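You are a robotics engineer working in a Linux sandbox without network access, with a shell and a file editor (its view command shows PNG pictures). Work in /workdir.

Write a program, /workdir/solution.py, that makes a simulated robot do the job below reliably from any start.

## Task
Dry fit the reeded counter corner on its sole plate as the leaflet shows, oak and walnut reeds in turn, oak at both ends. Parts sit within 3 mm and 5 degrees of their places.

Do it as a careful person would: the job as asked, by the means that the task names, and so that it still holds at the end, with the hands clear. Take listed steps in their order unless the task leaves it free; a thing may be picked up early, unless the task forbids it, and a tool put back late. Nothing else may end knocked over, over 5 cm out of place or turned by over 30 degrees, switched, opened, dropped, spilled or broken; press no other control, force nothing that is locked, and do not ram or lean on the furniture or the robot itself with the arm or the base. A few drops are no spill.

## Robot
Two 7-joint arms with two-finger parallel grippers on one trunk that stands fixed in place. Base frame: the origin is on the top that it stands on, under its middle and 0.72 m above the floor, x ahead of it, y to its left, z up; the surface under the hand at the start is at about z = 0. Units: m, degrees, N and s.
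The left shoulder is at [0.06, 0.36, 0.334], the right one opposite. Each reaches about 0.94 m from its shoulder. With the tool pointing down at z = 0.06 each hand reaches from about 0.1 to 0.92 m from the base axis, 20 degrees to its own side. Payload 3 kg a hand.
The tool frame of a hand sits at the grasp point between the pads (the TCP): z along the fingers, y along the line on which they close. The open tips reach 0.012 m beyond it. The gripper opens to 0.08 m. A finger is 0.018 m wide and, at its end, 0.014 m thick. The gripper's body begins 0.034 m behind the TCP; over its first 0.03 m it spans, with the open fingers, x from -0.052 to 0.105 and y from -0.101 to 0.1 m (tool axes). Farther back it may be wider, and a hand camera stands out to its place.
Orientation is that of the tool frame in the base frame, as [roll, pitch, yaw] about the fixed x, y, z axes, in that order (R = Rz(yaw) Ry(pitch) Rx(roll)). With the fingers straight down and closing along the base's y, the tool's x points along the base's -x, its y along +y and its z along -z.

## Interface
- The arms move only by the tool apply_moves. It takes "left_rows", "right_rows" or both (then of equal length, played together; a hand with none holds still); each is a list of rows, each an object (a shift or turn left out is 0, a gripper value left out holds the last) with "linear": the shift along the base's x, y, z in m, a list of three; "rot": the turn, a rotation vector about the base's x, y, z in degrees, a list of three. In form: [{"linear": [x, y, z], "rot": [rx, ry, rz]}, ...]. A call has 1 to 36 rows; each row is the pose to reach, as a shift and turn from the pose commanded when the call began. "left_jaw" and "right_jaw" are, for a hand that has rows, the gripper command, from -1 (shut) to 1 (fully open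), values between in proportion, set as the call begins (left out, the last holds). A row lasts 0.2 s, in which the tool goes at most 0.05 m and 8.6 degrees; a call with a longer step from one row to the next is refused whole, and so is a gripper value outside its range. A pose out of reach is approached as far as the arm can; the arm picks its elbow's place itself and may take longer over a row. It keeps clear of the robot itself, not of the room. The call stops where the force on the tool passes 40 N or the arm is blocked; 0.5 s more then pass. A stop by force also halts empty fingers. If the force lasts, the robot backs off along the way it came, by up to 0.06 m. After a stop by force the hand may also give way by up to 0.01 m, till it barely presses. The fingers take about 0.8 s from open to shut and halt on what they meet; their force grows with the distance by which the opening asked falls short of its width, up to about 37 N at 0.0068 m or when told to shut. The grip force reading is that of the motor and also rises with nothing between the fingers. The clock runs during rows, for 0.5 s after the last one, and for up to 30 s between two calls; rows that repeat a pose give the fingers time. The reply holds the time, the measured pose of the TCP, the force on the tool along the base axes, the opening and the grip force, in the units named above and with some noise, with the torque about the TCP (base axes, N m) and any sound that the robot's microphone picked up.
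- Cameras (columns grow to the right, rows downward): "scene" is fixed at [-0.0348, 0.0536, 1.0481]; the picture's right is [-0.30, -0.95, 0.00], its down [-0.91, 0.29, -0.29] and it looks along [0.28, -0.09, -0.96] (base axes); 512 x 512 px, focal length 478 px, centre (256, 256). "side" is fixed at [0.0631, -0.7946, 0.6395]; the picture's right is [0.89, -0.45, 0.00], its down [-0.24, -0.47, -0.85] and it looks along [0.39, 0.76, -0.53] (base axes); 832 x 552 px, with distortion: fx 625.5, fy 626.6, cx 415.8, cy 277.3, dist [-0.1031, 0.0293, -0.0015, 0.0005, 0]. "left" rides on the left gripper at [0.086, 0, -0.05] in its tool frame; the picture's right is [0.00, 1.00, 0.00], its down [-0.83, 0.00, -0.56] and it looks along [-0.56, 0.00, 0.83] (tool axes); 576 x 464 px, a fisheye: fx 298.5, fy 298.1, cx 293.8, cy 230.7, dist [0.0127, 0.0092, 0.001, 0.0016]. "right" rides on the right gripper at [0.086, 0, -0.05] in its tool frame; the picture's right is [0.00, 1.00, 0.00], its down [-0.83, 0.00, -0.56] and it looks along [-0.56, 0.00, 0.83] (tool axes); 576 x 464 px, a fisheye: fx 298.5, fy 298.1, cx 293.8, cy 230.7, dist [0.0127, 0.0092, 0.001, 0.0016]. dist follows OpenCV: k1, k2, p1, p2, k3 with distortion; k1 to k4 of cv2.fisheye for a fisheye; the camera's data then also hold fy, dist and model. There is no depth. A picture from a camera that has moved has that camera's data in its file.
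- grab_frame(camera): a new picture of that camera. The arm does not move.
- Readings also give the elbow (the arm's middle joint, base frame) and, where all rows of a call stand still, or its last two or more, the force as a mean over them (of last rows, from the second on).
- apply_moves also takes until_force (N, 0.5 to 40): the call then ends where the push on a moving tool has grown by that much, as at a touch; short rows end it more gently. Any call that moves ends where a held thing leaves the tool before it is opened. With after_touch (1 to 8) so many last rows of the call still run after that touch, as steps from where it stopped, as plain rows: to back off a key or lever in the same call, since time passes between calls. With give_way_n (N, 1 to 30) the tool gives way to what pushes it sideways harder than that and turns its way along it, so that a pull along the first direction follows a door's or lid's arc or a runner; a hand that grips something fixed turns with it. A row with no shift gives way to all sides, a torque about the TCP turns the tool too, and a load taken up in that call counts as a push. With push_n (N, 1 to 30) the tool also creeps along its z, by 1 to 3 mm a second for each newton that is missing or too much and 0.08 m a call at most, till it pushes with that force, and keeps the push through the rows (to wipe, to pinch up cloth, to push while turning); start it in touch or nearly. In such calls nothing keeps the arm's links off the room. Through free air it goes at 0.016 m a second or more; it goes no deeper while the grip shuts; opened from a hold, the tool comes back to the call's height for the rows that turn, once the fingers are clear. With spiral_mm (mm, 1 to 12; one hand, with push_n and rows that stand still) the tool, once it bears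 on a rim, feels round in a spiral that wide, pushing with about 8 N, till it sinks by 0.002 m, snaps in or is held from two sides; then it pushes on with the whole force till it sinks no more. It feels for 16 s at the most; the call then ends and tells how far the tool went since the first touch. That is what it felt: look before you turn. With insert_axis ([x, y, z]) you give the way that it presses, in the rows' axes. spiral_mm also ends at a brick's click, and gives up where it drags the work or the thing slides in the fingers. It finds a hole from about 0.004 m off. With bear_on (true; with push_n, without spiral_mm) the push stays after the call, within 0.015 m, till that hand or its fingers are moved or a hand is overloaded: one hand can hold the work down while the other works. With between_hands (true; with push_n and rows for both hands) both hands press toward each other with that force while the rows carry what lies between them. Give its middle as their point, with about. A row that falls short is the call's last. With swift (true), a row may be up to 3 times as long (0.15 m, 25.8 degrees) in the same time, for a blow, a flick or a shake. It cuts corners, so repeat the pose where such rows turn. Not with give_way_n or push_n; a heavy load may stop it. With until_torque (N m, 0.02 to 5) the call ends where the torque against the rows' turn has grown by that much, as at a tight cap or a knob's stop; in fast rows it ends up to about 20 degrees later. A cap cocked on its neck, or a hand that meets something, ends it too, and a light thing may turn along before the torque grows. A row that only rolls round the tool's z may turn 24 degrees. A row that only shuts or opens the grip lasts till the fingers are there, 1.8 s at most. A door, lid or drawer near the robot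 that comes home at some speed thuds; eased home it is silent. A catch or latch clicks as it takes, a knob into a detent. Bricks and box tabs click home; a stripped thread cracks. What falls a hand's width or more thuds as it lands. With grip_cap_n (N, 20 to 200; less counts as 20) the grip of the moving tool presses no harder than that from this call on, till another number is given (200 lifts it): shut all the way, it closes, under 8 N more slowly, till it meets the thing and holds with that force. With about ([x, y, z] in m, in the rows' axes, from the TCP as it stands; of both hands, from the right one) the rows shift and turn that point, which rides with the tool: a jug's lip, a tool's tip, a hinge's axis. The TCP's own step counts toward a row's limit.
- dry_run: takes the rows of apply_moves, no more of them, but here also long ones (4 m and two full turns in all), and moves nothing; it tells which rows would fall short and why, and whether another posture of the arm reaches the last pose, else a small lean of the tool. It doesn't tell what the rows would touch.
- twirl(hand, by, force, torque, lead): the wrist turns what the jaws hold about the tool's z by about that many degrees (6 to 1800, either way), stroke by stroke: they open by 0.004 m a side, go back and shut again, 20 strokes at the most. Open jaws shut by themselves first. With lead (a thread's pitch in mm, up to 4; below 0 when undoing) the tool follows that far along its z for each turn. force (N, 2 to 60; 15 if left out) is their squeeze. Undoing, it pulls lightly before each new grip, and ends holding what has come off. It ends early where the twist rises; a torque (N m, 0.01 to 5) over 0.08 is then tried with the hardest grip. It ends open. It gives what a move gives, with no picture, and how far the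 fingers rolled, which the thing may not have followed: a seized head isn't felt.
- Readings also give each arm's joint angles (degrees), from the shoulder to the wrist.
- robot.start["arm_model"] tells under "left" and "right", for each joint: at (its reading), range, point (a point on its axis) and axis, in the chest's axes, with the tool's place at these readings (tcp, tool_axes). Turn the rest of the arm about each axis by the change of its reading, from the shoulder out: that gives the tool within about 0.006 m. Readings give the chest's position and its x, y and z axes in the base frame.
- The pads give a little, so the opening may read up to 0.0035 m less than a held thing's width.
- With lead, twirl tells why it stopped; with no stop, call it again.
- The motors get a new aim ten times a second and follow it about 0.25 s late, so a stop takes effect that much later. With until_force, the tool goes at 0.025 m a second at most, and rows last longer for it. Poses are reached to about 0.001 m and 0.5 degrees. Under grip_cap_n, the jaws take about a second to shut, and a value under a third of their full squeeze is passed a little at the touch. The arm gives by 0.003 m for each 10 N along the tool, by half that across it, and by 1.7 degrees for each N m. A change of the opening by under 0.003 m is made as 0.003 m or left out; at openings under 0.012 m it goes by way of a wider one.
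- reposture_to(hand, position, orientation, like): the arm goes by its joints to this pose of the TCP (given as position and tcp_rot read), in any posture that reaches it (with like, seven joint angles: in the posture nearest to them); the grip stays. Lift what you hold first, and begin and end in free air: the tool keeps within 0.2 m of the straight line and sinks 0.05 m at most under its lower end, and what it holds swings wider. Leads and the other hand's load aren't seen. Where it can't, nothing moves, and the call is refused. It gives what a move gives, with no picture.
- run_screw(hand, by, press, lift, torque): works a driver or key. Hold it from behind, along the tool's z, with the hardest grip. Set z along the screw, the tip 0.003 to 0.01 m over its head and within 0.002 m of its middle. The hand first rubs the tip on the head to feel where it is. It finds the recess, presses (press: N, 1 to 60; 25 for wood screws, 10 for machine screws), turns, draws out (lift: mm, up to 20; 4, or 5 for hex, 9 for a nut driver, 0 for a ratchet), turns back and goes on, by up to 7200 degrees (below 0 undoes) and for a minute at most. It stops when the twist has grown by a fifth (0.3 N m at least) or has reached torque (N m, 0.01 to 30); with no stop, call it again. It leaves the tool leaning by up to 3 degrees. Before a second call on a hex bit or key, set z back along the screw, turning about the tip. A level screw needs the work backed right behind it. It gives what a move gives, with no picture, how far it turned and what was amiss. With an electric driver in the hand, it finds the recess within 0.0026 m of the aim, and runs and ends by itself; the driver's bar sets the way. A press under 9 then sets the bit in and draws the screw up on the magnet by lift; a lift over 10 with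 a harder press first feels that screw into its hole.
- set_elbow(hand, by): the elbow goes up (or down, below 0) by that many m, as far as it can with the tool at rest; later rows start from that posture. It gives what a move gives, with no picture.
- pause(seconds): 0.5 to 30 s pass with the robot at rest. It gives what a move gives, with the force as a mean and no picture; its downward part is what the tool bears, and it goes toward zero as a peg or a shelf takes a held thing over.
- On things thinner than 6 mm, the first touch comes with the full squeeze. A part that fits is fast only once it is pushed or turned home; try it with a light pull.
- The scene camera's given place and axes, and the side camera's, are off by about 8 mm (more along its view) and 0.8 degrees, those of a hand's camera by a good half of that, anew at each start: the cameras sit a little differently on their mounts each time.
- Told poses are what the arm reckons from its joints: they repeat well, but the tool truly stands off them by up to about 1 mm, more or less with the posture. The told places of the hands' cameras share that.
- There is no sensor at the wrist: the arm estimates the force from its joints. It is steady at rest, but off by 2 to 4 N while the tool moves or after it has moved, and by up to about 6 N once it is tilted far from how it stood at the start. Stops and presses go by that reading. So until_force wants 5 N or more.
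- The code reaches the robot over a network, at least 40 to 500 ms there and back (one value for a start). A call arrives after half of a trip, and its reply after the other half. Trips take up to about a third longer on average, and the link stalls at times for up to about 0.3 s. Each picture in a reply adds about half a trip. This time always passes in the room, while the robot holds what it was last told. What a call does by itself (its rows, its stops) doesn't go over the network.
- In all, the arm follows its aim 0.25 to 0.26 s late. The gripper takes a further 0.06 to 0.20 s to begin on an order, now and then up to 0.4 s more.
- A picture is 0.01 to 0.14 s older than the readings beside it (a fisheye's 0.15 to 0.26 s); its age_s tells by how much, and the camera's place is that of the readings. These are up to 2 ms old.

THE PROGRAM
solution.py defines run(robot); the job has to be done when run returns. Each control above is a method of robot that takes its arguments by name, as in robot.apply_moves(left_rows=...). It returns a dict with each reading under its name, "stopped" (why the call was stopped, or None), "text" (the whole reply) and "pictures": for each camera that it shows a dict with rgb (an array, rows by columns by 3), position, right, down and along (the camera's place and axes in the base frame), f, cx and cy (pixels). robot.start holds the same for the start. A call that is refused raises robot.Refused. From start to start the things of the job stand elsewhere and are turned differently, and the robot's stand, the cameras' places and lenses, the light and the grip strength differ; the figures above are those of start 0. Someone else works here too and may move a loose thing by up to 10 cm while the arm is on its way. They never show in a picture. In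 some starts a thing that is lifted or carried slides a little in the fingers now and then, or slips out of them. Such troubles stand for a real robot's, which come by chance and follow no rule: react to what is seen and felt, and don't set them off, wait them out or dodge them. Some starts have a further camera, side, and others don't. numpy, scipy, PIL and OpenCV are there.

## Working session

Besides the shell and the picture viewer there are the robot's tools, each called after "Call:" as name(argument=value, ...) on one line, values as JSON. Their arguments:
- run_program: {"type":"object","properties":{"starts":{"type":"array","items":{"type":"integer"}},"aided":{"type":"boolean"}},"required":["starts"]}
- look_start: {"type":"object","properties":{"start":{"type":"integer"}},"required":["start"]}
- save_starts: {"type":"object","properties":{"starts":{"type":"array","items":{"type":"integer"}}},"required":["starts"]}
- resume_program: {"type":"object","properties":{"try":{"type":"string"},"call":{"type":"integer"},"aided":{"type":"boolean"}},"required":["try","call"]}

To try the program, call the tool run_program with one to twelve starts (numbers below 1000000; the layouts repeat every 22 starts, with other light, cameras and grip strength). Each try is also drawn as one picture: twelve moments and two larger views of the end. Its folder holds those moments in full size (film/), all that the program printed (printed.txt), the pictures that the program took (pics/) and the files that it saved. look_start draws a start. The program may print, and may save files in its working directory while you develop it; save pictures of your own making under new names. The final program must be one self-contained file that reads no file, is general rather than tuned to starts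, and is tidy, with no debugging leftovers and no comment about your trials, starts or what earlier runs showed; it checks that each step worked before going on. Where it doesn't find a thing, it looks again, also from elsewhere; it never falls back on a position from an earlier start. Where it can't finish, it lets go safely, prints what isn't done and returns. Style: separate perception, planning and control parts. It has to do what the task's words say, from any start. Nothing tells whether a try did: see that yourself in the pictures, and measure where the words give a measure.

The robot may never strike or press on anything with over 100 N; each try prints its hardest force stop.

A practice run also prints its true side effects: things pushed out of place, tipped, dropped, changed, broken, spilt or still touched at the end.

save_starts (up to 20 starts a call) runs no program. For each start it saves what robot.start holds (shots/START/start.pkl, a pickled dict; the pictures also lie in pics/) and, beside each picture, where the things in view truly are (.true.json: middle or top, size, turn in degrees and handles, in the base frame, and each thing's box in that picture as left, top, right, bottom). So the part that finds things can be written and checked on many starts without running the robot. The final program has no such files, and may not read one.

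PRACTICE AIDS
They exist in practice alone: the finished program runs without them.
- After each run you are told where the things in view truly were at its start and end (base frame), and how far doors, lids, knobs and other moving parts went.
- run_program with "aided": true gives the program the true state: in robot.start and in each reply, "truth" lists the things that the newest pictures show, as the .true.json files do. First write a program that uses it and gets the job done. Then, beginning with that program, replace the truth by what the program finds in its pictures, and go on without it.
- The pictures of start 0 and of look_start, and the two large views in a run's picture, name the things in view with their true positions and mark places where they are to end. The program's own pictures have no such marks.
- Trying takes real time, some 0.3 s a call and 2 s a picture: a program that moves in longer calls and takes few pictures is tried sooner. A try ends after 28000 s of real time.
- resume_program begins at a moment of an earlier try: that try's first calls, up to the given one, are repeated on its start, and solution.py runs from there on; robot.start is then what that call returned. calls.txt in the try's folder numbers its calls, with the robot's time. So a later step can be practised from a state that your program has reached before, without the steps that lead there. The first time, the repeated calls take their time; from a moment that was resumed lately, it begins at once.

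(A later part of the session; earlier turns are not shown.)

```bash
        self.centre = np.array([picture["cx"], picture["cy"]])
        self.bending = np.r_[picture["dist"][::-1], 1.0]
        self.size = np.array(picture["rgb"].shape[1::-1])
        self.error = EYE
        self.bench_tint = None
        grid = np.stack(np.meshgrid(*[np.arange(0, n, 2) for n in self.size]), -1)
        self.coarse_rays = self.rays(grid)

    def project(self, points):
        across = np.hypot(points[..., 0], points[..., 1]) + 1e-12
        angle = np.arctan2(across, points[..., 2])
        scale = angle * np.polyval(self.bending, angle * angle) / across
        return points[..., :2] * scale[..., None] * self.focal + self.centre

    def rays(self, pixels):
        flat = (pixels - self.centre) / self.focal
        angle = bent = length(flat)
        for _ in range(6):
            angle = bent / np.polyval(self.bending, angle * angle)
        return np.concatenate([unit(flat) * np.sin(angle)[..., None], np.cos(angle)[..., None]], -1)

    def covers(self, pixels, border=6):
        inside = ((pixels > border) & (pixels < self.size - 1 - border)).all(-1)
        return inside & (length(pixels - self.centre) < 1.06 * self.focal[0] - border)


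class View:
    """One picture of a hand's camera, with the pose of the tool and the robot's parts at that moment."""

    def __init__(self, picture, lens, opening, links):
        axes = np.array([picture["right"], picture["down"], picture["along"]]).T
        self.told = pose(picture["position"], Rotation.from_matrix(axes).as_matrix())
        self.tool = self.told @ inverse(CAMERA_MOUNT)
        self.lens = lens
        self.robot = (fingers(opening).grown(1 * MM) + PALM[:2]).placed(self.tool) + links
        self.image = cv2.GaussianBlur(picture["rgb"].astype(np.float32), (0, 0), 0.7)
        if lens.bench_tint is None:
            lens.bench_tint = self._bench_tint()

    @property
    def camera(self):
        return self.told @ self.lens.error

    @property
    def eye(self):
        return self.camera[:3, 3]

    def project(self, points):
        return self.lens.project(carry(inverse(self.camera), points))

    def _bench_tint(self):
        """The colour ratios of the bench top, which is the least warm of the large surfaces."""
        colours = np.log(self.image[self.lens.size[1] // 10:self.lens.size[1] // 2].reshape(-1, 3) + 4)
        tints = -np.diff(colours[colours.mean(1) > np.percentile(colours.mean(1), 10)])
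        warmth = tints.sum(1)
        return np.median(tints[warmth < np.percentile(warmth, 10) + 0.1], 0)

    def likeness(self, material, colours=None):
        """From 0 to 1, how much each pixel, or each of the given colours, looks like a material."""
        logs = np.log((self.image if colours is None else colours) + 4)
        red, yellow = np.moveaxis(-np.diff(logs) - self.lens.bench_tint, -1, 0)
        hue, saturation = np.degrees(np.arctan2(yellow, red)), np.hypot(red, yellow)
        if material == "paper":
            bench = np.percentile(self.image[::4, ::4, 1], 40)
            return (1 - ramp(saturation, 0.2, 0.3)) * ramp(logs[..., 1] - np.log(bench + 4), 0.15, 0.35)
        hue_low, hue_high, low, high = MATERIALS[material]
        like = (ramp(hue, hue_low - 4, hue_low + 2) * ramp(-hue, -hue_high - 4, -hue_high + 2)
                * ramp(saturation, low - 0.08, low + 0.02) * ramp(-saturation, -high - 0.12, -high))
        if material == "walnut":
            like *= ramp(np.log(np.percentile(self.image[::4, ::4, 1], 40) + 4) - logs[..., 1], -0.15, 0.05)
        return like

    def sees(self, points, blockers, slack=1 * MM):
        """Which points lie in the picture with neither the robot nor a blocker in front of them."""
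        seen = self.lens.covers(self.project(points))
        rays = points[seen] - self.eye
        seen[seen] = (self.robot + blockers).hits(self.eye, unit(rays)) > length(rays) - slack
        return seen

    def depths(self, boxes):
        """A half-size picture of the distance to the nearest of the boxes."""
        rays = self.lens.coarse_rays
        out = np.full(rays.shape[:2], np.inf, np.float32)
        boxes = boxes.placed(inverse(self.camera))
        for k, (centre, radius) in enumerate(zip(boxes.centres, length(boxes.halves))):
            away = length(centre)
            cone = rays @ centre > (np.sqrt(away ** 2 - radius ** 2) if away > radius else -away)
            out[cone] = np.minimum(out[cone], boxes[k].hits(np.zeros(3), rays[cone]))
        return out


# =============================================================================
# Perception: fitting a model's edges to pictures
# =============================================================================

@dataclass
class Trace:
    """Edges found in one view: the model's points, the normals there and the pixels found."""
    view: View
    points: np.ndarray
    normals: np.ndarray
    pixels: np.ndarray
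    weights: np.ndarray
    sharp: np.ndarray

    def misses(self, frame):
        """How many pixels each edge lies from the model, and how that changes as the model's point moves."""
        world = carry(frame, self.points)
        along = dot(self.view.project(world[:, None] + np.r_[np.zeros((1, 3)), 1e-5 * np.eye(3)]),
                    self.normals[:, None])
        return world, dot(self.pixels, self.normals) - along[:, 0], (along[:, 1:] - along[:, :1]) / 1e-5


def visible_edges(view, thing, blockers):
    """Those samples of a thing's edges that a view should show, with the way out of the thing at each."""
    shape = thing.shape
    edges = shape.edges @ thing.pose[:3, :3].T
    edges[:, 0] += thing.pose[:3, 3]
    facing = dot(edges[:, 2:], view.eye - edges[:, :1]) > 0
    outline = facing[:, 0] != facing[:, 1]
    index = np.flatnonzero(np.where(shape.rims, facing[:, 0], outline))
    if shape is STUD:
        blockers = blockers + thing.boxes.grown(-1.6 * MM)
    index = index[view.sees(edges[index, 0], blockers)]
    outward = edges[index, 3] + np.where(shape.rims[index, None], 0.0, edges[index, 2])
    return index, edges[index, 0], edges[index, 1], outward, outline[index]


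def trace_edges(view, thing, blockers, doubt):
    """Look for each visible edge of a thing within `doubt` metres of where it should be."""
    shape = thing.shape
    index, world, tangents, outward, outline = visible_edges(view, thing, blockers)
    if len(index) < 8:
        return None
    pixels = view.project(world)
    along = view.project(world + 1e-4 * tangents) - pixels
    weights = np.minimum(1.0, length(along) * shape.spacing / 1e-4 / 2.5)
    along = unit(along)
    normals = along[:, ::-1] * (1, -1)
    normals *= np.sign(dot(view.project(world + 1e-4 * outward) - pixels, normals))[:, None]

    reach = np.clip(doubt * view.lens.focal[0] / np.median(length(world - view.eye)), 2.0, 16.0)
    steps = np.arange(-np.ceil(reach) - 3, np.ceil(reach) + 3.1, 0.5)
    line = pixels[:, None] + normals[:, None] * steps[:, None]
    colours = sum(lookup(view.image, line + k * along[:, None]) for k in (-1, 0, 1)) / 3
    slopes = 2 * gaussian_filter1d(colours, 1.0, axis=1, order=1) / (colours.mean((1, 2))[:, None, None] + 10)
    inside = np.roll(colours, 4, 1)
    darkening = np.maximum(-slopes[..., :2].mean(-1), 0)
    if shape.bright:
        strength = darkening
    else:
        like = view.likeness(shape.material, inside)
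        own = unit((inside * (like[..., None] + 0.01)).sum(1))[:, None]
        shading = dot(slopes, own)
        tinting = length(slopes - shading[..., None] * own)
        strength = np.where(outline[:, None], np.hypot(2.5 * tinting, 0.3 * shading), darkening) * (0.3 + 0.7 * like)

    peaks = (strength >= np.roll(strength, 1, 1)) & (strength > np.roll(strength, -1, 1)) & (np.abs(steps) <= reach)
    best = (peaks * strength * np.exp(-0.5 * (steps / (0.7 * reach)) ** 2)).argmax(1).clip(1, len(steps) - 2)
    rows = np.arange(len(best))
    before, top, after = (strength[rows, best + k] for k in (-1, 0, 1))
    offsets = steps[best] + 0.25 * np.clip((before - after) / (before - 2 * top + after - 1e-9), -1, 1)
    sharp = ramp(top, 0.025, 0.07) * peaks[rows, best]
    return Trace(view, shape.edges[index, 0], normals, pixels + normals * offsets[:, None], weights, sharp)


def trust(trace, misses, tolerance):
    """Weights that fade out faint edges and strays; neighbouring samples err alike, so each counts little."""
    return trace.weights * trace.sharp / (1 + (misses / tolerance) ** 2) ** 2


def tolerance_of(misses):
    return max(0.7, 2.0 * np.median(np.abs(misses)))


def narrowing(doubt):
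    return [doubt, doubt / 1.5, doubt / 2.5, min(doubt / 4, 1.5 * MM), min(doubt / 4, 1 * MM)]


@dataclass
class Fit:
    """A fitted pose, the share of its visible edges that the pictures bear out, and how many those are."""
    pose: np.ndarray
    support: float
    count: float

    def holds(self, support=0.5):
        return self.support > support and self.count > 8


def support_of(traces, frame):
    total = sum(t.weights.sum() for t in traces)
    borne = sum((t.weights * t.sharp * ramp(-np.abs(t.misses(frame)[1]), -1.6, -0.8)).sum() for t in traces)
    return Fit(frame, borne / max(total, 1e-9), total)


def fit_pose(views, thing, blockers, freedom, doubt, frame=None):
    """Move a thing until its edges lie on those of the views.

    `freedom` tells how far it may be expected to shift (m) and turn (degrees) along and about
    the axes of `frame`, which by default are the base's axes through its middle.
    """
    frame = pose(thing.middle) if frame is None else frame
    stiffness = np.diag(1 / np.maximum(np.r_[freedom[:3], np.radians(freedom[3:])], 1e-7) ** 2)
    start, moved, traces = inverse(frame) @ thing.pose, EYE, []
    for reach in narrowing(doubt):
        now = thing.at(frame @ moved @ start)
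        traces = [t for t in (trace_edges(v, now, blockers, reach) for v in views) if t]
        for _ in range(3 if traces else 0):
            matrix, vector = stiffness.copy(), -stiffness @ untwist(moved)
            for trace in traces:
                world, misses, slopes = trace.misses(frame @ moved @ start)
                slopes = slopes @ frame[:3, :3]
                rows = np.c_[slopes, np.cross(carry(inverse(frame), world), slopes)]
                weighted = rows.T * trust(trace, misses, tolerance_of(misses))
                matrix, vector = matrix + weighted @ rows, vector + weighted @ misses
            moved = twist(np.linalg.solve(matrix, vector)) @ moved
    return support_of(traces, frame @ moved @ start)


def resting(distance, degrees):
    """The freedom of a thing that stays flat on what bears it."""
    return (distance, distance, 0, 0, 0, degrees)


def calibrate(views, plate, blockers):
    """Learn how a camera sits on its mount from views of the sole plate, and return the plate's fit."""
    lens = views[0].lens
    stiffness = np.diag(1 / np.r_[[0.008] * 3, np.radians([0.8] * 3), 1.0, 1.0, 1.0] ** 2)
    traces = []
    for view in views:
        alone = fit_pose([view], plate, blockers, (0.02, 0.02, 0.006, 1, 1, 5), 12 * MM)
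        if alone.holds():
            traces.append(trace_edges(view, plate.at(alone.pose), blockers, 1 * MM))
    frame, middle = plate.pose, pose(plate.middle)
    for _ in range(8 if len(traces) >= 3 else 0):
        matrix, vector = stiffness.copy(), -stiffness @ np.r_[untwist(lens.error), 0, 0, 0]
        for trace in traces:
            world, misses, slopes = trace.misses(frame)
            camera = trace.view.camera
            local = slopes @ camera[:3, :3]
            rows = np.c_[-local, -np.cross(carry(inverse(camera), world), local),
                         slopes[:, :2], np.cross(world - middle[:3, 3], slopes)[:, 2]]
            weighted = rows.T * trust(trace, misses, tolerance_of(misses))
            matrix, vector = matrix + weighted @ rows, vector + weighted @ misses
        step = np.linalg.solve(matrix, vector)
        lens.error = lens.error @ twist(step[:6])
        frame = middle @ twist(np.r_[step[6:8], 0, 0, 0, step[8]]) @ inverse(middle) @ frame
    return support_of(traces if len(traces) >= 3 else [], frame)


E
cat > build.sh <<'E'
#!/bin/sh
cd /workdir; cat src/*.py > sol.py
if [ "$1" = final ]; then cp sol.py solution.py; elif [ -n "$1" ]; then cat sol.py "$1" > solution.py; fi
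E
chmod +x build.sh; ./build.sh; cat > t1.py <<'E'
import pickle,time,numpy as np,cv2
from sol import *
import sol
np.set_printoptions(suppress=True,linewidth=200,precision=3)
o=pickle.load(open('runs/006_start21/out.pkl','rb')); o5=pickle.load(open('runs/005_start21/out.pkl','rb'))
L={h:Lens(o[1]['pic']) for h in HANDS}
def mk(e): return View(e['pic'],L[e['cam']],e['state'][e['cam']+'_grip_width'],Boxes())
V={i:mk(e) for i,e in enumerate(o) if i}
V5=[mk(e) for e in o5[1:10]]
plate=Thing(PLATE,shift(.435,.05)@turn('z',180))
for vs in(V5,[V[i] for i in range(14,23)]):
    t=time.time(); f=calibrate(vs,plate,Boxes()); e=untwist(vs[0].lens.error); print(e[:3]*1e3,np.degrees(e[3:]),f.support,f.count,f.pose[:3,3]*1e3,heading(f.pose),time.time()-t,vs[0].lens.bench_tint)
    for v in vs:
        g=fit_pose([v],plate.at(f.pose),Boxes(),(.01,.01,.01,0,0,3),3*MM); print((plate.at(g.pose).middle-plate.at(f.pose).middle)*1e3,end=' ')
    print()
def draw(v,things,scale=1,blockers=None):
    im=cv2.resize(np.clip(v.image*1.4,0,255).astype(np.uint8),None,fx=scale,fy=scale,interpolation=cv2.INTER_CUBIC)
    for t in things:
        for p in v.project(visible_edges(v,t,Boxes())[1]): cv2.circle(im,tuple(((p+.5)*scale-.5).round().astype(int)),0,(0,255,0))
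    return im
if __name__=='__main__':
    def scan(name,make,vals,T,views,fr=resting(.02,10),d=6*MM):
        for val in vals:
            th=Thing(make(*val),T); f=fit_pose(views,th,Boxes(),fr,d); tr=[t for t in(trace_edges(v,th.at(f.pose),Boxes(),1*MM) for v in views) if t]
            m=np.concatenate([t.misses(f.pose)[1][t.sharp>.5] for t in tr])
            print(name,val,'sup %.2f n %d'%(f.support,f.count),'med %.2f mad %.2f'%(np.median(m),np.median(abs(m))),f.pose[:3,3]*1e3,round(heading(f.pose),1))
    scan('holder',lambda *a:block_shape('r','fibreboard',*a),[(.266,.106,.03),(.268,.106,.03),(.27,.106,.028),(.27,.108,.026),(.266,.104,.032)],shift(.438,-.22)@turn('z',90.5),[V[i] for i in(25,26,27,33)])
    scan('rack',lambda *a:block_shape('r','fibreboard',*a),[(.266,.106,.03),(.264,.106,.03),(.262,.104,.03),(.262,.104,.032),(.266,.106,.028)],shift(.45,.277)@turn('z',99),[V[i] for i in(1,2,3,4,5)])
    scan('carton',lambda *a:block_shape('r','card',*a),[(.22,.134,.08),(.22,.13,.08),(.22,.14,.08),(.22,.134,.075),(.224,.136,.075),(.216,.132,.085)],shift(.652,.487)@turn('z',94),[V[i] for i in(11,12,3,2)])
    for c,yaw,ids in[((.407,-.01),-170,(6,7,8,9,10)),((.499,.02),24,(6,7,8,9,10)),((.191,-.012),-59,(14,15,16,23,24))]:
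        scan('stud',lambda:STUD,[()],shift(*c,.051)@turn('z',yaw+5),[V[i] for i in ids])
        for i in ids: scan('   one',lambda:STUD,[()],shift(*c,.051)@turn('z',yaw+2),[V[i]],d=3*MM)
    scan('oak',lambda c:rod_shape('r','oak',.022,.105,c),[(.0005,),(.001,),(.0015,),(.002,),(.003,)],shift(.44,.166,.0585),[V[i] for i in(1,2,3,4,5)],d=3*MM)
    scan('wal',lambda c:rod_shape('r','walnut',.022,.105,c),[(.0005,),(.0015,),(.003,)],shift(.492,.201,.0585),[V[i] for i in(1,2,3,4,5)],d=3*MM)
    scan('dowel',lambda c:rod_shape('r','beech',.012,.028,c),[(.0005,),(.001,),(.002,)],shift(.311,.086,.014),[V[i] for i in range(14,23)],d=3*MM)
E
python3 t1.py
```

```text
[-0.984  3.27   4.305] [-0.129 -0.019 -0.225] 0.9949157113398847 4894.153161771792 [431.812  49.477   0.   ] -179.85616075669208 1.4546515941619873 [-0.055 -0.042]
[ 0.147 -0.067  0.126] [-0.064  0.256 -0.04 ] [ 0.077 -0.042  0.092] [0.024 0.    0.088] [-0.043  0.014  0.055] [-0.03  -0.022 -0.105] [-0.159 -0.106  0.151] [ 0.016  0.044 -0.347] [-0.001  0.004  0.048] 
[ 3.195 -3.067 -9.006] [-0.309 -0.138  0.127] 0.9944317594513515 4889.520751040885 [432.689  49.004  -0.   ] 179.99757985219523 1.4194531440734863 [-0.06  -0.038]
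[-0.032 -0.236  0.065] [-0.107  0.071  0.066] [0.014 0.155 0.03 ] [-0.093 -0.218 -0.554] [0.274 0.429 0.241] [-0.026 -0.052  0.009] [0.016 0.112 0.131] [-0.08   0.17   0.067] [ 0.083 -0.28  -0.155] 
holder (0.266, 0.106, 0.03) sup 0.59 n 673 med 0.23 mad 0.44 [ 432.334 -215.577    0.   ] 90.1
holder (0.268, 0.106, 0.03) sup 0.59 n 682 med 0.26 mad 0.45 [ 432.367 -216.557    0.   ] 90.1
holder (0.27, 0.106, 0.028) sup 0.59 n 681 med 0.08 mad 0.25 [ 432.344 -216.97    -0.   ] 90.1
holder (0.27, 0.108, 0.026) sup 0.61 n 686 med 0.20 mad 0.30 [ 433.32  -216.144    0.   ] 90.0
holder (0.266, 0.104, 0.032) sup 0.40 n 672 med 0.47 mad 0.76 [ 432.804 -217.505    0.   ] 91.1
rack (0.266, 0.106, 0.03) sup 0.61 n 835 med 0.11 mad 0.43 [448.882 276.135  -0.   ] 98.8
rack (0.264, 0.106, 0.03) sup 0.58 n 837 med 0.22 mad 0.45 [448.811 276.561   0.   ] 98.8
rack (0.262, 0.104, 0.03) sup 0.54 n 826 med -0.07 mad 0.39 [447.51  277.942  -0.   ] 98.8
rack (0.262, 0.104, 0.032) sup 0.52 n 827 med 0.04 mad 0.54 [447.785 276.719  -0.   ] 98.8
rack (0.266, 0.106, 0.028) sup 0.57 n 835 med 0.09 mad 0.28 [448.757 276.444   0.   ] 98.8
carton (0.22, 0.134, 0.08) sup 0.26 n 866 med -0.54 mad 0.76 [649.407 482.702  -0.   ] 93.1
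carton (0.22, 0.13, 0.08) sup 0.30 n 851 med -0.18 mad 0.63 [649.039 483.665   0.   ] 93.9
carton (0.22, 0.14, 0.08) sup 0.20 n 875 med -0.20 mad 0.64 [653.17  483.385   0.   ] 93.5
carton (0.22, 0.134, 0.075) sup 0.43 n 858 med -0.03 mad 0.91 [650.496 479.088  -0.   ] 94.1
carton (0.224, 0.136, 0.075) sup 0.54 n 870 med -0.33 mad 0.74 [651.041 477.497  -0.   ] 94.0
carton (0.216, 0.132, 0.085) sup 0.21 n 841 med -0.29 mad 0.68 [648.648 490.525   0.   ] 92.5
stud () sup 0.87 n 642 med -0.15 mad 0.32 [405.981 -10.69   51.   ] -169.7
   one () sup 0.83 n 141 med -0.02 mad 0.23 [405.957 -11.1    51.   ] -169.6
   one () sup 0.89 n 145 med -0.03 mad 0.25 [406.458 -11.068  51.   ] -170.6
   one () sup 0.94 n 114 med -0.02 mad 0.23 [406.32  -10.551  51.   ] -169.7
   one () sup 0.91 n 119 med -0.09 mad 0.22 [405.908 -10.565  51.   ] -168.9
   one () sup 0.93 n 120 med 0.05 mad 0.22 [405.515 -11.16   51.   ] -169.4
stud () sup 0.87 n 622 med -0.13 mad 0.32 [497.996  19.479  51.   ] 23.8
   one () sup 0.91 n 146 med -0.03 mad 0.27 [498.197  18.985  51.   ] 24.5
   one () sup 0.89 n 139 med -0.03 mad 0.21 [498.354  19.584  51.   ] 23.2
   one () sup 0.82 n 112 med -0.01 mad 0.23 [498.229  19.728  51.   ] 23.5
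   one () sup 0.83 n 113 med 0.04 mad 0.28 [498.357  19.483  51.   ] 23.9
   one () sup 0.90 n 110 med -0.12 mad 0.28 [497.883  19.4    51.   ] 23.9
stud () sup 0.90 n 593 med -0.06 mad 0.20 [190.425 -12.91   51.   ] -59.2
   one () sup 0.93 n 108 med -0.09 mad 0.16 [190.572 -13.062  51.   ] -58.9
   one () sup 0.84 n 95 med -0.12 mad 0.17 [190.295 -12.785  51.   ] -58.8
   one () sup 0.96 n 114 med 0.04 mad 0.12 [190.4   -12.965  51.   ] -58.9
   one () sup 0.86 n 152 med 0.02 mad 0.19 [190.618 -12.665  51.   ] -58.5
   one () sup 0.90 n 122 med -0.02 mad 0.16 [190.434 -12.972  51.   ] -59.4
oak (0.0005,) sup 0.67 n 349 med -0.48 mad 0.58 [439.574 165.456  58.5  ] 0.3
oak (0.001,) sup 0.70 n 349 med -0.47 mad 0.54 [439.7   165.234  58.5  ] -5.1
oak (0.0015,) sup 0.71 n 345 med -0.37 mad 0.49 [439.742 165.196  58.5  ] 15.8
oak (0.002,) sup 0.71 n 346 med -0.30 mad 0.44 [439.85  165.107  58.5  ] -9.5
oak (0.003,) sup 0.70 n 342 med -0.22 mad 0.52 [439.973 164.915  58.5  ] -9.9
wal (0.0005,) sup 0.70 n 367 med -0.51 mad 0.60 [490.671 200.506  58.5  ] -16.6
wal (0.0015,) sup 0.72 n 362 med -0.42 mad 0.50 [490.937 200.352  58.5  ] -27.5
wal (0.003,) sup 0.72 n 359 med -0.25 mad 0.53 [491.209 200.233  58.5  ] 13.6
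dowel (0.0005,) sup 0.80 n 212 med -0.19 mad 0.41 [310.644  85.07   14.   ] 9.1
dowel (0.001,) sup 0.82 n 212 med -0.21 mad 0.38 [310.758  85.076  14.   ] 10.3
dowel (0.002,) sup 0.83 n 207 med -0.13 mad 0.32 [310.843  85.091  14.   ] 4.2
```

```bash
cd /workdir && ls -la . src runs && cat build.sh && cat src/00_geometry.py
```

```text
.:
total 124
drwxr-xr-x  8 agent agent  4096 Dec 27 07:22 .
drwxr-xr-x 22 root  root   4096 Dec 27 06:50 ..
-rwxr-xr-x  1 agent agent   151 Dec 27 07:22 build.sh
-rw-r--r--  1 agent agent  2211 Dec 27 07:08 cam.py
-rw-r--r--  1 agent agent  1102 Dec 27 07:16 col.py
-rw-r--r--  1 agent agent  4354 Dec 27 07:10 kin.py
-rw-r--r--  1 agent agent  3600 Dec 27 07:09 meas.py
drwxr-xr-x  2 agent agent  4096 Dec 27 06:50 pics
-rw-r--r--  1 agent agent  1000 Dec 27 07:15 plane.py
-rw-r--r--  1 agent agent  2568 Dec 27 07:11 probe_lib.py
drwxr-xr-x  6 agent agent  4096 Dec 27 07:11 runs
drwxr-xr-x 24 agent agent  4096 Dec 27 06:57 shots
-rw-r--r--  1 agent agent 35390 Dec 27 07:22 sol.py
-rw-r--r--  1 agent agent  8269 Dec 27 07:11 solution.py
drwxr-xr-x  2 agent agent  4096 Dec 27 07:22 src
drwxr-xr-x  3 agent agent  4096 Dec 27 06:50 start0
-rw-r--r--  1 agent agent  3093 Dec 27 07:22 t1.py
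-rw-r--r--  1 agent agent   789 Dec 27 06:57 tr.py
drwxr-xr-x  2 agent agent  4096 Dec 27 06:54 v

runs:
total 24
drwxr-xr-x 6 agent agent 4096 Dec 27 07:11 .
drwxr-xr-x 8 agent agent 4096 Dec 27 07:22 ..
drwxr-xr-x 3 agent agent 4096 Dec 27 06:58 003_start21
drwxr-xr-x 4 agent agent 4096 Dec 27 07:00 004_start21
drwxr-xr-x 4 agent agent 4096 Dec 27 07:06 005_start21
drwxr-xr-x 4 agent agent 4096 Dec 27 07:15 006_start21

src:
total 48
drwxr-xr-x 2 agent agent  4096 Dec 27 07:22 .
drwxr-xr-x 8 agent agent  4096 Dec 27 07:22 ..
-rw-r--r-- 1 agent agent  6108 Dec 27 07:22 00_geometry.py
-rw-r--r-- 1 agent agent 16123 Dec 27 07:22 10_models.py
-rw-r--r-- 1 agent agent 13159 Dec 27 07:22 20_perception.py
#!/bin/sh
cd /workdir; cat src/*.py > sol.py
if [ "$1" = final ]; then cp sol.py solution.py; elif [ -n "$1" ]; then cat sol.py "$1" > solution.py; fi
"""Dry fit the reeded counter corner on its sole plate.

The leaflet's order is kept: four studs, the top rib, five oak reeds, four
walnut reeds, three dowels, the cap.

The file has five parts: geometry, the models of the things and of the robot,
perception, planning and control. The job at the end ties them together.
Lengths are in metres; a pose is a 4 x 4 matrix in the base frame.
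"""
import heapq
import itertools
from dataclasses import dataclass, field

import cv2
import numpy as np
from scipy.ndimage import gaussian_filter1d
from scipy.spatial.transform import Rotation

# =============================================================================
# Geometry
# =============================================================================

MM = 0.001
EYE = np.eye(4)
UP = np.array([0.0, 0.0, 1.0])


def pose(position, rotation=None):
    out = np.eye(4)
    out[:3, 3] = position
    if rotation is not None:
        out[:3, :3] = rotation
    return out


def shift(x=0.0, y=0.0, z=0.0):
    return pose((x, y, z))


def turn(axis, degrees):
    return pose((0, 0, 0), Rotation.from_euler(axis, degrees, degrees=True).as_matrix())


def twist(step):
    """The pose given by a shift (first three) and a rotation vector (last three)."""
    return pose(step[:3], Rotation.from_rotvec(step[3:]).as_matrix())


def untwist(frame):
    return np.r_[frame[:3, 3], Rotation.from_matrix(frame[:3, :3]).as_rotvec()]


def inverse(frame):
    return pose(-frame[:3, :3].T @ frame[:3, 3], frame[:3, :3].T)


def carry(frame, points):
    return np.asarray(points) @ frame[:3, :3].T + frame[:3, 3]


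def raised(frame, height):
    return shift(z=height) @ frame


def difference(start, end):
    """The shift and rotation vector, in base axes, that lead from one pose to another."""
    spin = Rotation.from_matrix(end[:3, :3] @ start[:3, :3].T).as_rotvec()
    return np.r_[end[:3, 3] - start[:3, 3], spin]


def heading(frame, column=0):
    return np.degrees(np.arctan2(frame[1, column], frame[0, column]))


def lean_of(frame):
    """Degrees between a pose's z axis and the vertical, either way up."""
    return np.degrees(np.arccos(min(1.0, abs(frame[2, 2]))))


def dot(a, b):
    return (a * b).sum(-1)


def length(vectors):
    return np.linalg.norm(vectors, axis=-1)


def unit(vectors):
    return vectors / (length(vectors)[..., None] + 1e-12)


def times(matrices, vectors):
    return (matrices @ np.asarray(vectors)[..., None])[..., 0]


def ramp(values, low, high):
    return np.clip((values - low) / (high - low), 0.0, 1.0)


class Boxes:
    """A set of oriented boxes: a pose and three half sizes each."""

    CORNERS = np.array(list(itertools.product((-1.0, 1.0), repeat=3)))

    def __init__(self, frames=(), halves=()):
        self.frames = np.asarray(frames, float).reshape(-1, 4, 4)
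        self.halves = np.asarray(halves, float).reshape(-1, 3)

    @classmethod
    def spanning(cls, *spans):
        """Boxes from (x0, x1, y0, y1, z0, z1) in millimetres."""
        spans = np.array(spans, float).reshape(-1, 3, 2) * MM
        return cls([pose(s.mean(1)) for s in spans], np.abs(spans[..., 1] - spans[..., 0]) / 2)

    @classmethod
    def around(cls, centres, radii):
        return cls([pose(c) for c in centres], np.repeat(radii, 3))

    @classmethod
    def joined(cls, sets):
        sets = [cls()] + list(sets)
        return cls(np.concatenate([s.frames for s in sets]), np.concatenate([s.halves for s in sets]))

    def __len__(self):
        return len(self.halves)

    def __add__(self, other):
        return Boxes.joined([self, other])

    def __getitem__(self, index):
        return Boxes(self.frames[index], self.halves[index])

    @property
    def centres(self):
        return self.frames[:, :3, 3]

    def placed(self, frames):
        """The set at one pose, or one copy of it for each of many poses."""
        frames = np.reshape(frames, (-1, 1, 4, 4))
        return Boxes(frames @ self.frames, np.tile(self.halves, (len(frames), 1)))

    def grown(self, margin):
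        return Boxes(self.frames, self.halves + margin)

    def corners(self):
        return times(self.frames[:, None, :3, :3], self.CORNERS * self.halves[:, None]) + self.centres[:, None]

    def lowest(self):
        return self.centres[:, 2] - dot(np.abs(self.frames[:, 2, :3]), self.halves)

    def distances(self, points):
        """The distance of each point from each box; zero inside."""
        local = np.einsum("nkj,kji->nki", points[:, None] - self.centres, self.frames[:, :3, :3])
        return length(np.maximum(np.abs(local) - self.halves, 0.0))

    def gaps(self, other, within=0.03):
        """The gap between each pair of boxes, below zero where they overlap, cut off at `within`."""
        out = np.full((len(self), len(other)), within)
        near = other.distances(self.centres) - length(self.halves)[:, None] < within
        i, j = np.nonzero(near)
        a = np.swapaxes(self.frames[i, :3, :3], 1, 2)
        b = np.swapaxes(other.frames[j, :3, :3], 1, 2)
        crossed = np.cross(a[:, :, None], b[:, None]).reshape(-1, 9, 3)
        axes = np.concatenate([a, b, crossed], 1)
        size = length(axes)
        axes = axes / np.maximum(size, 1e-6)[..., None]
        reach = (times(np.abs(axes @ np.swapaxes(a, 1, 2)), self.halves[i])
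                 + times(np.abs(axes @ np.swapaxes(b, 1, 2)), other.halves[j]))
        apart = np.abs(times(axes, other.centres[j] - self.centres[i])) - reach
        out[i, j] = np.minimum(np.where(size > 1e-3, apart, -np.inf).max(1, initial=-np.inf), within)
        return out

    def hits(self, origin, rays):
        """How far each unit ray from the origin runs before it enters a box."""
        axes = self.frames[:, :3, :3]
        start = np.einsum("kj,kji->ki", origin - self.centres, axes)
        pace = 1.0 / (np.einsum("nj,kji->nki", rays, axes) + 1e-12)
        slack = self.halves * np.abs(pace)
        enter, leave = (-start * pace - slack).max(-1), (-start * pace + slack).min(-1)
        return np.where((enter < leave) & (enter > 0), enter, np.inf).min(1, initial=np.inf)
```

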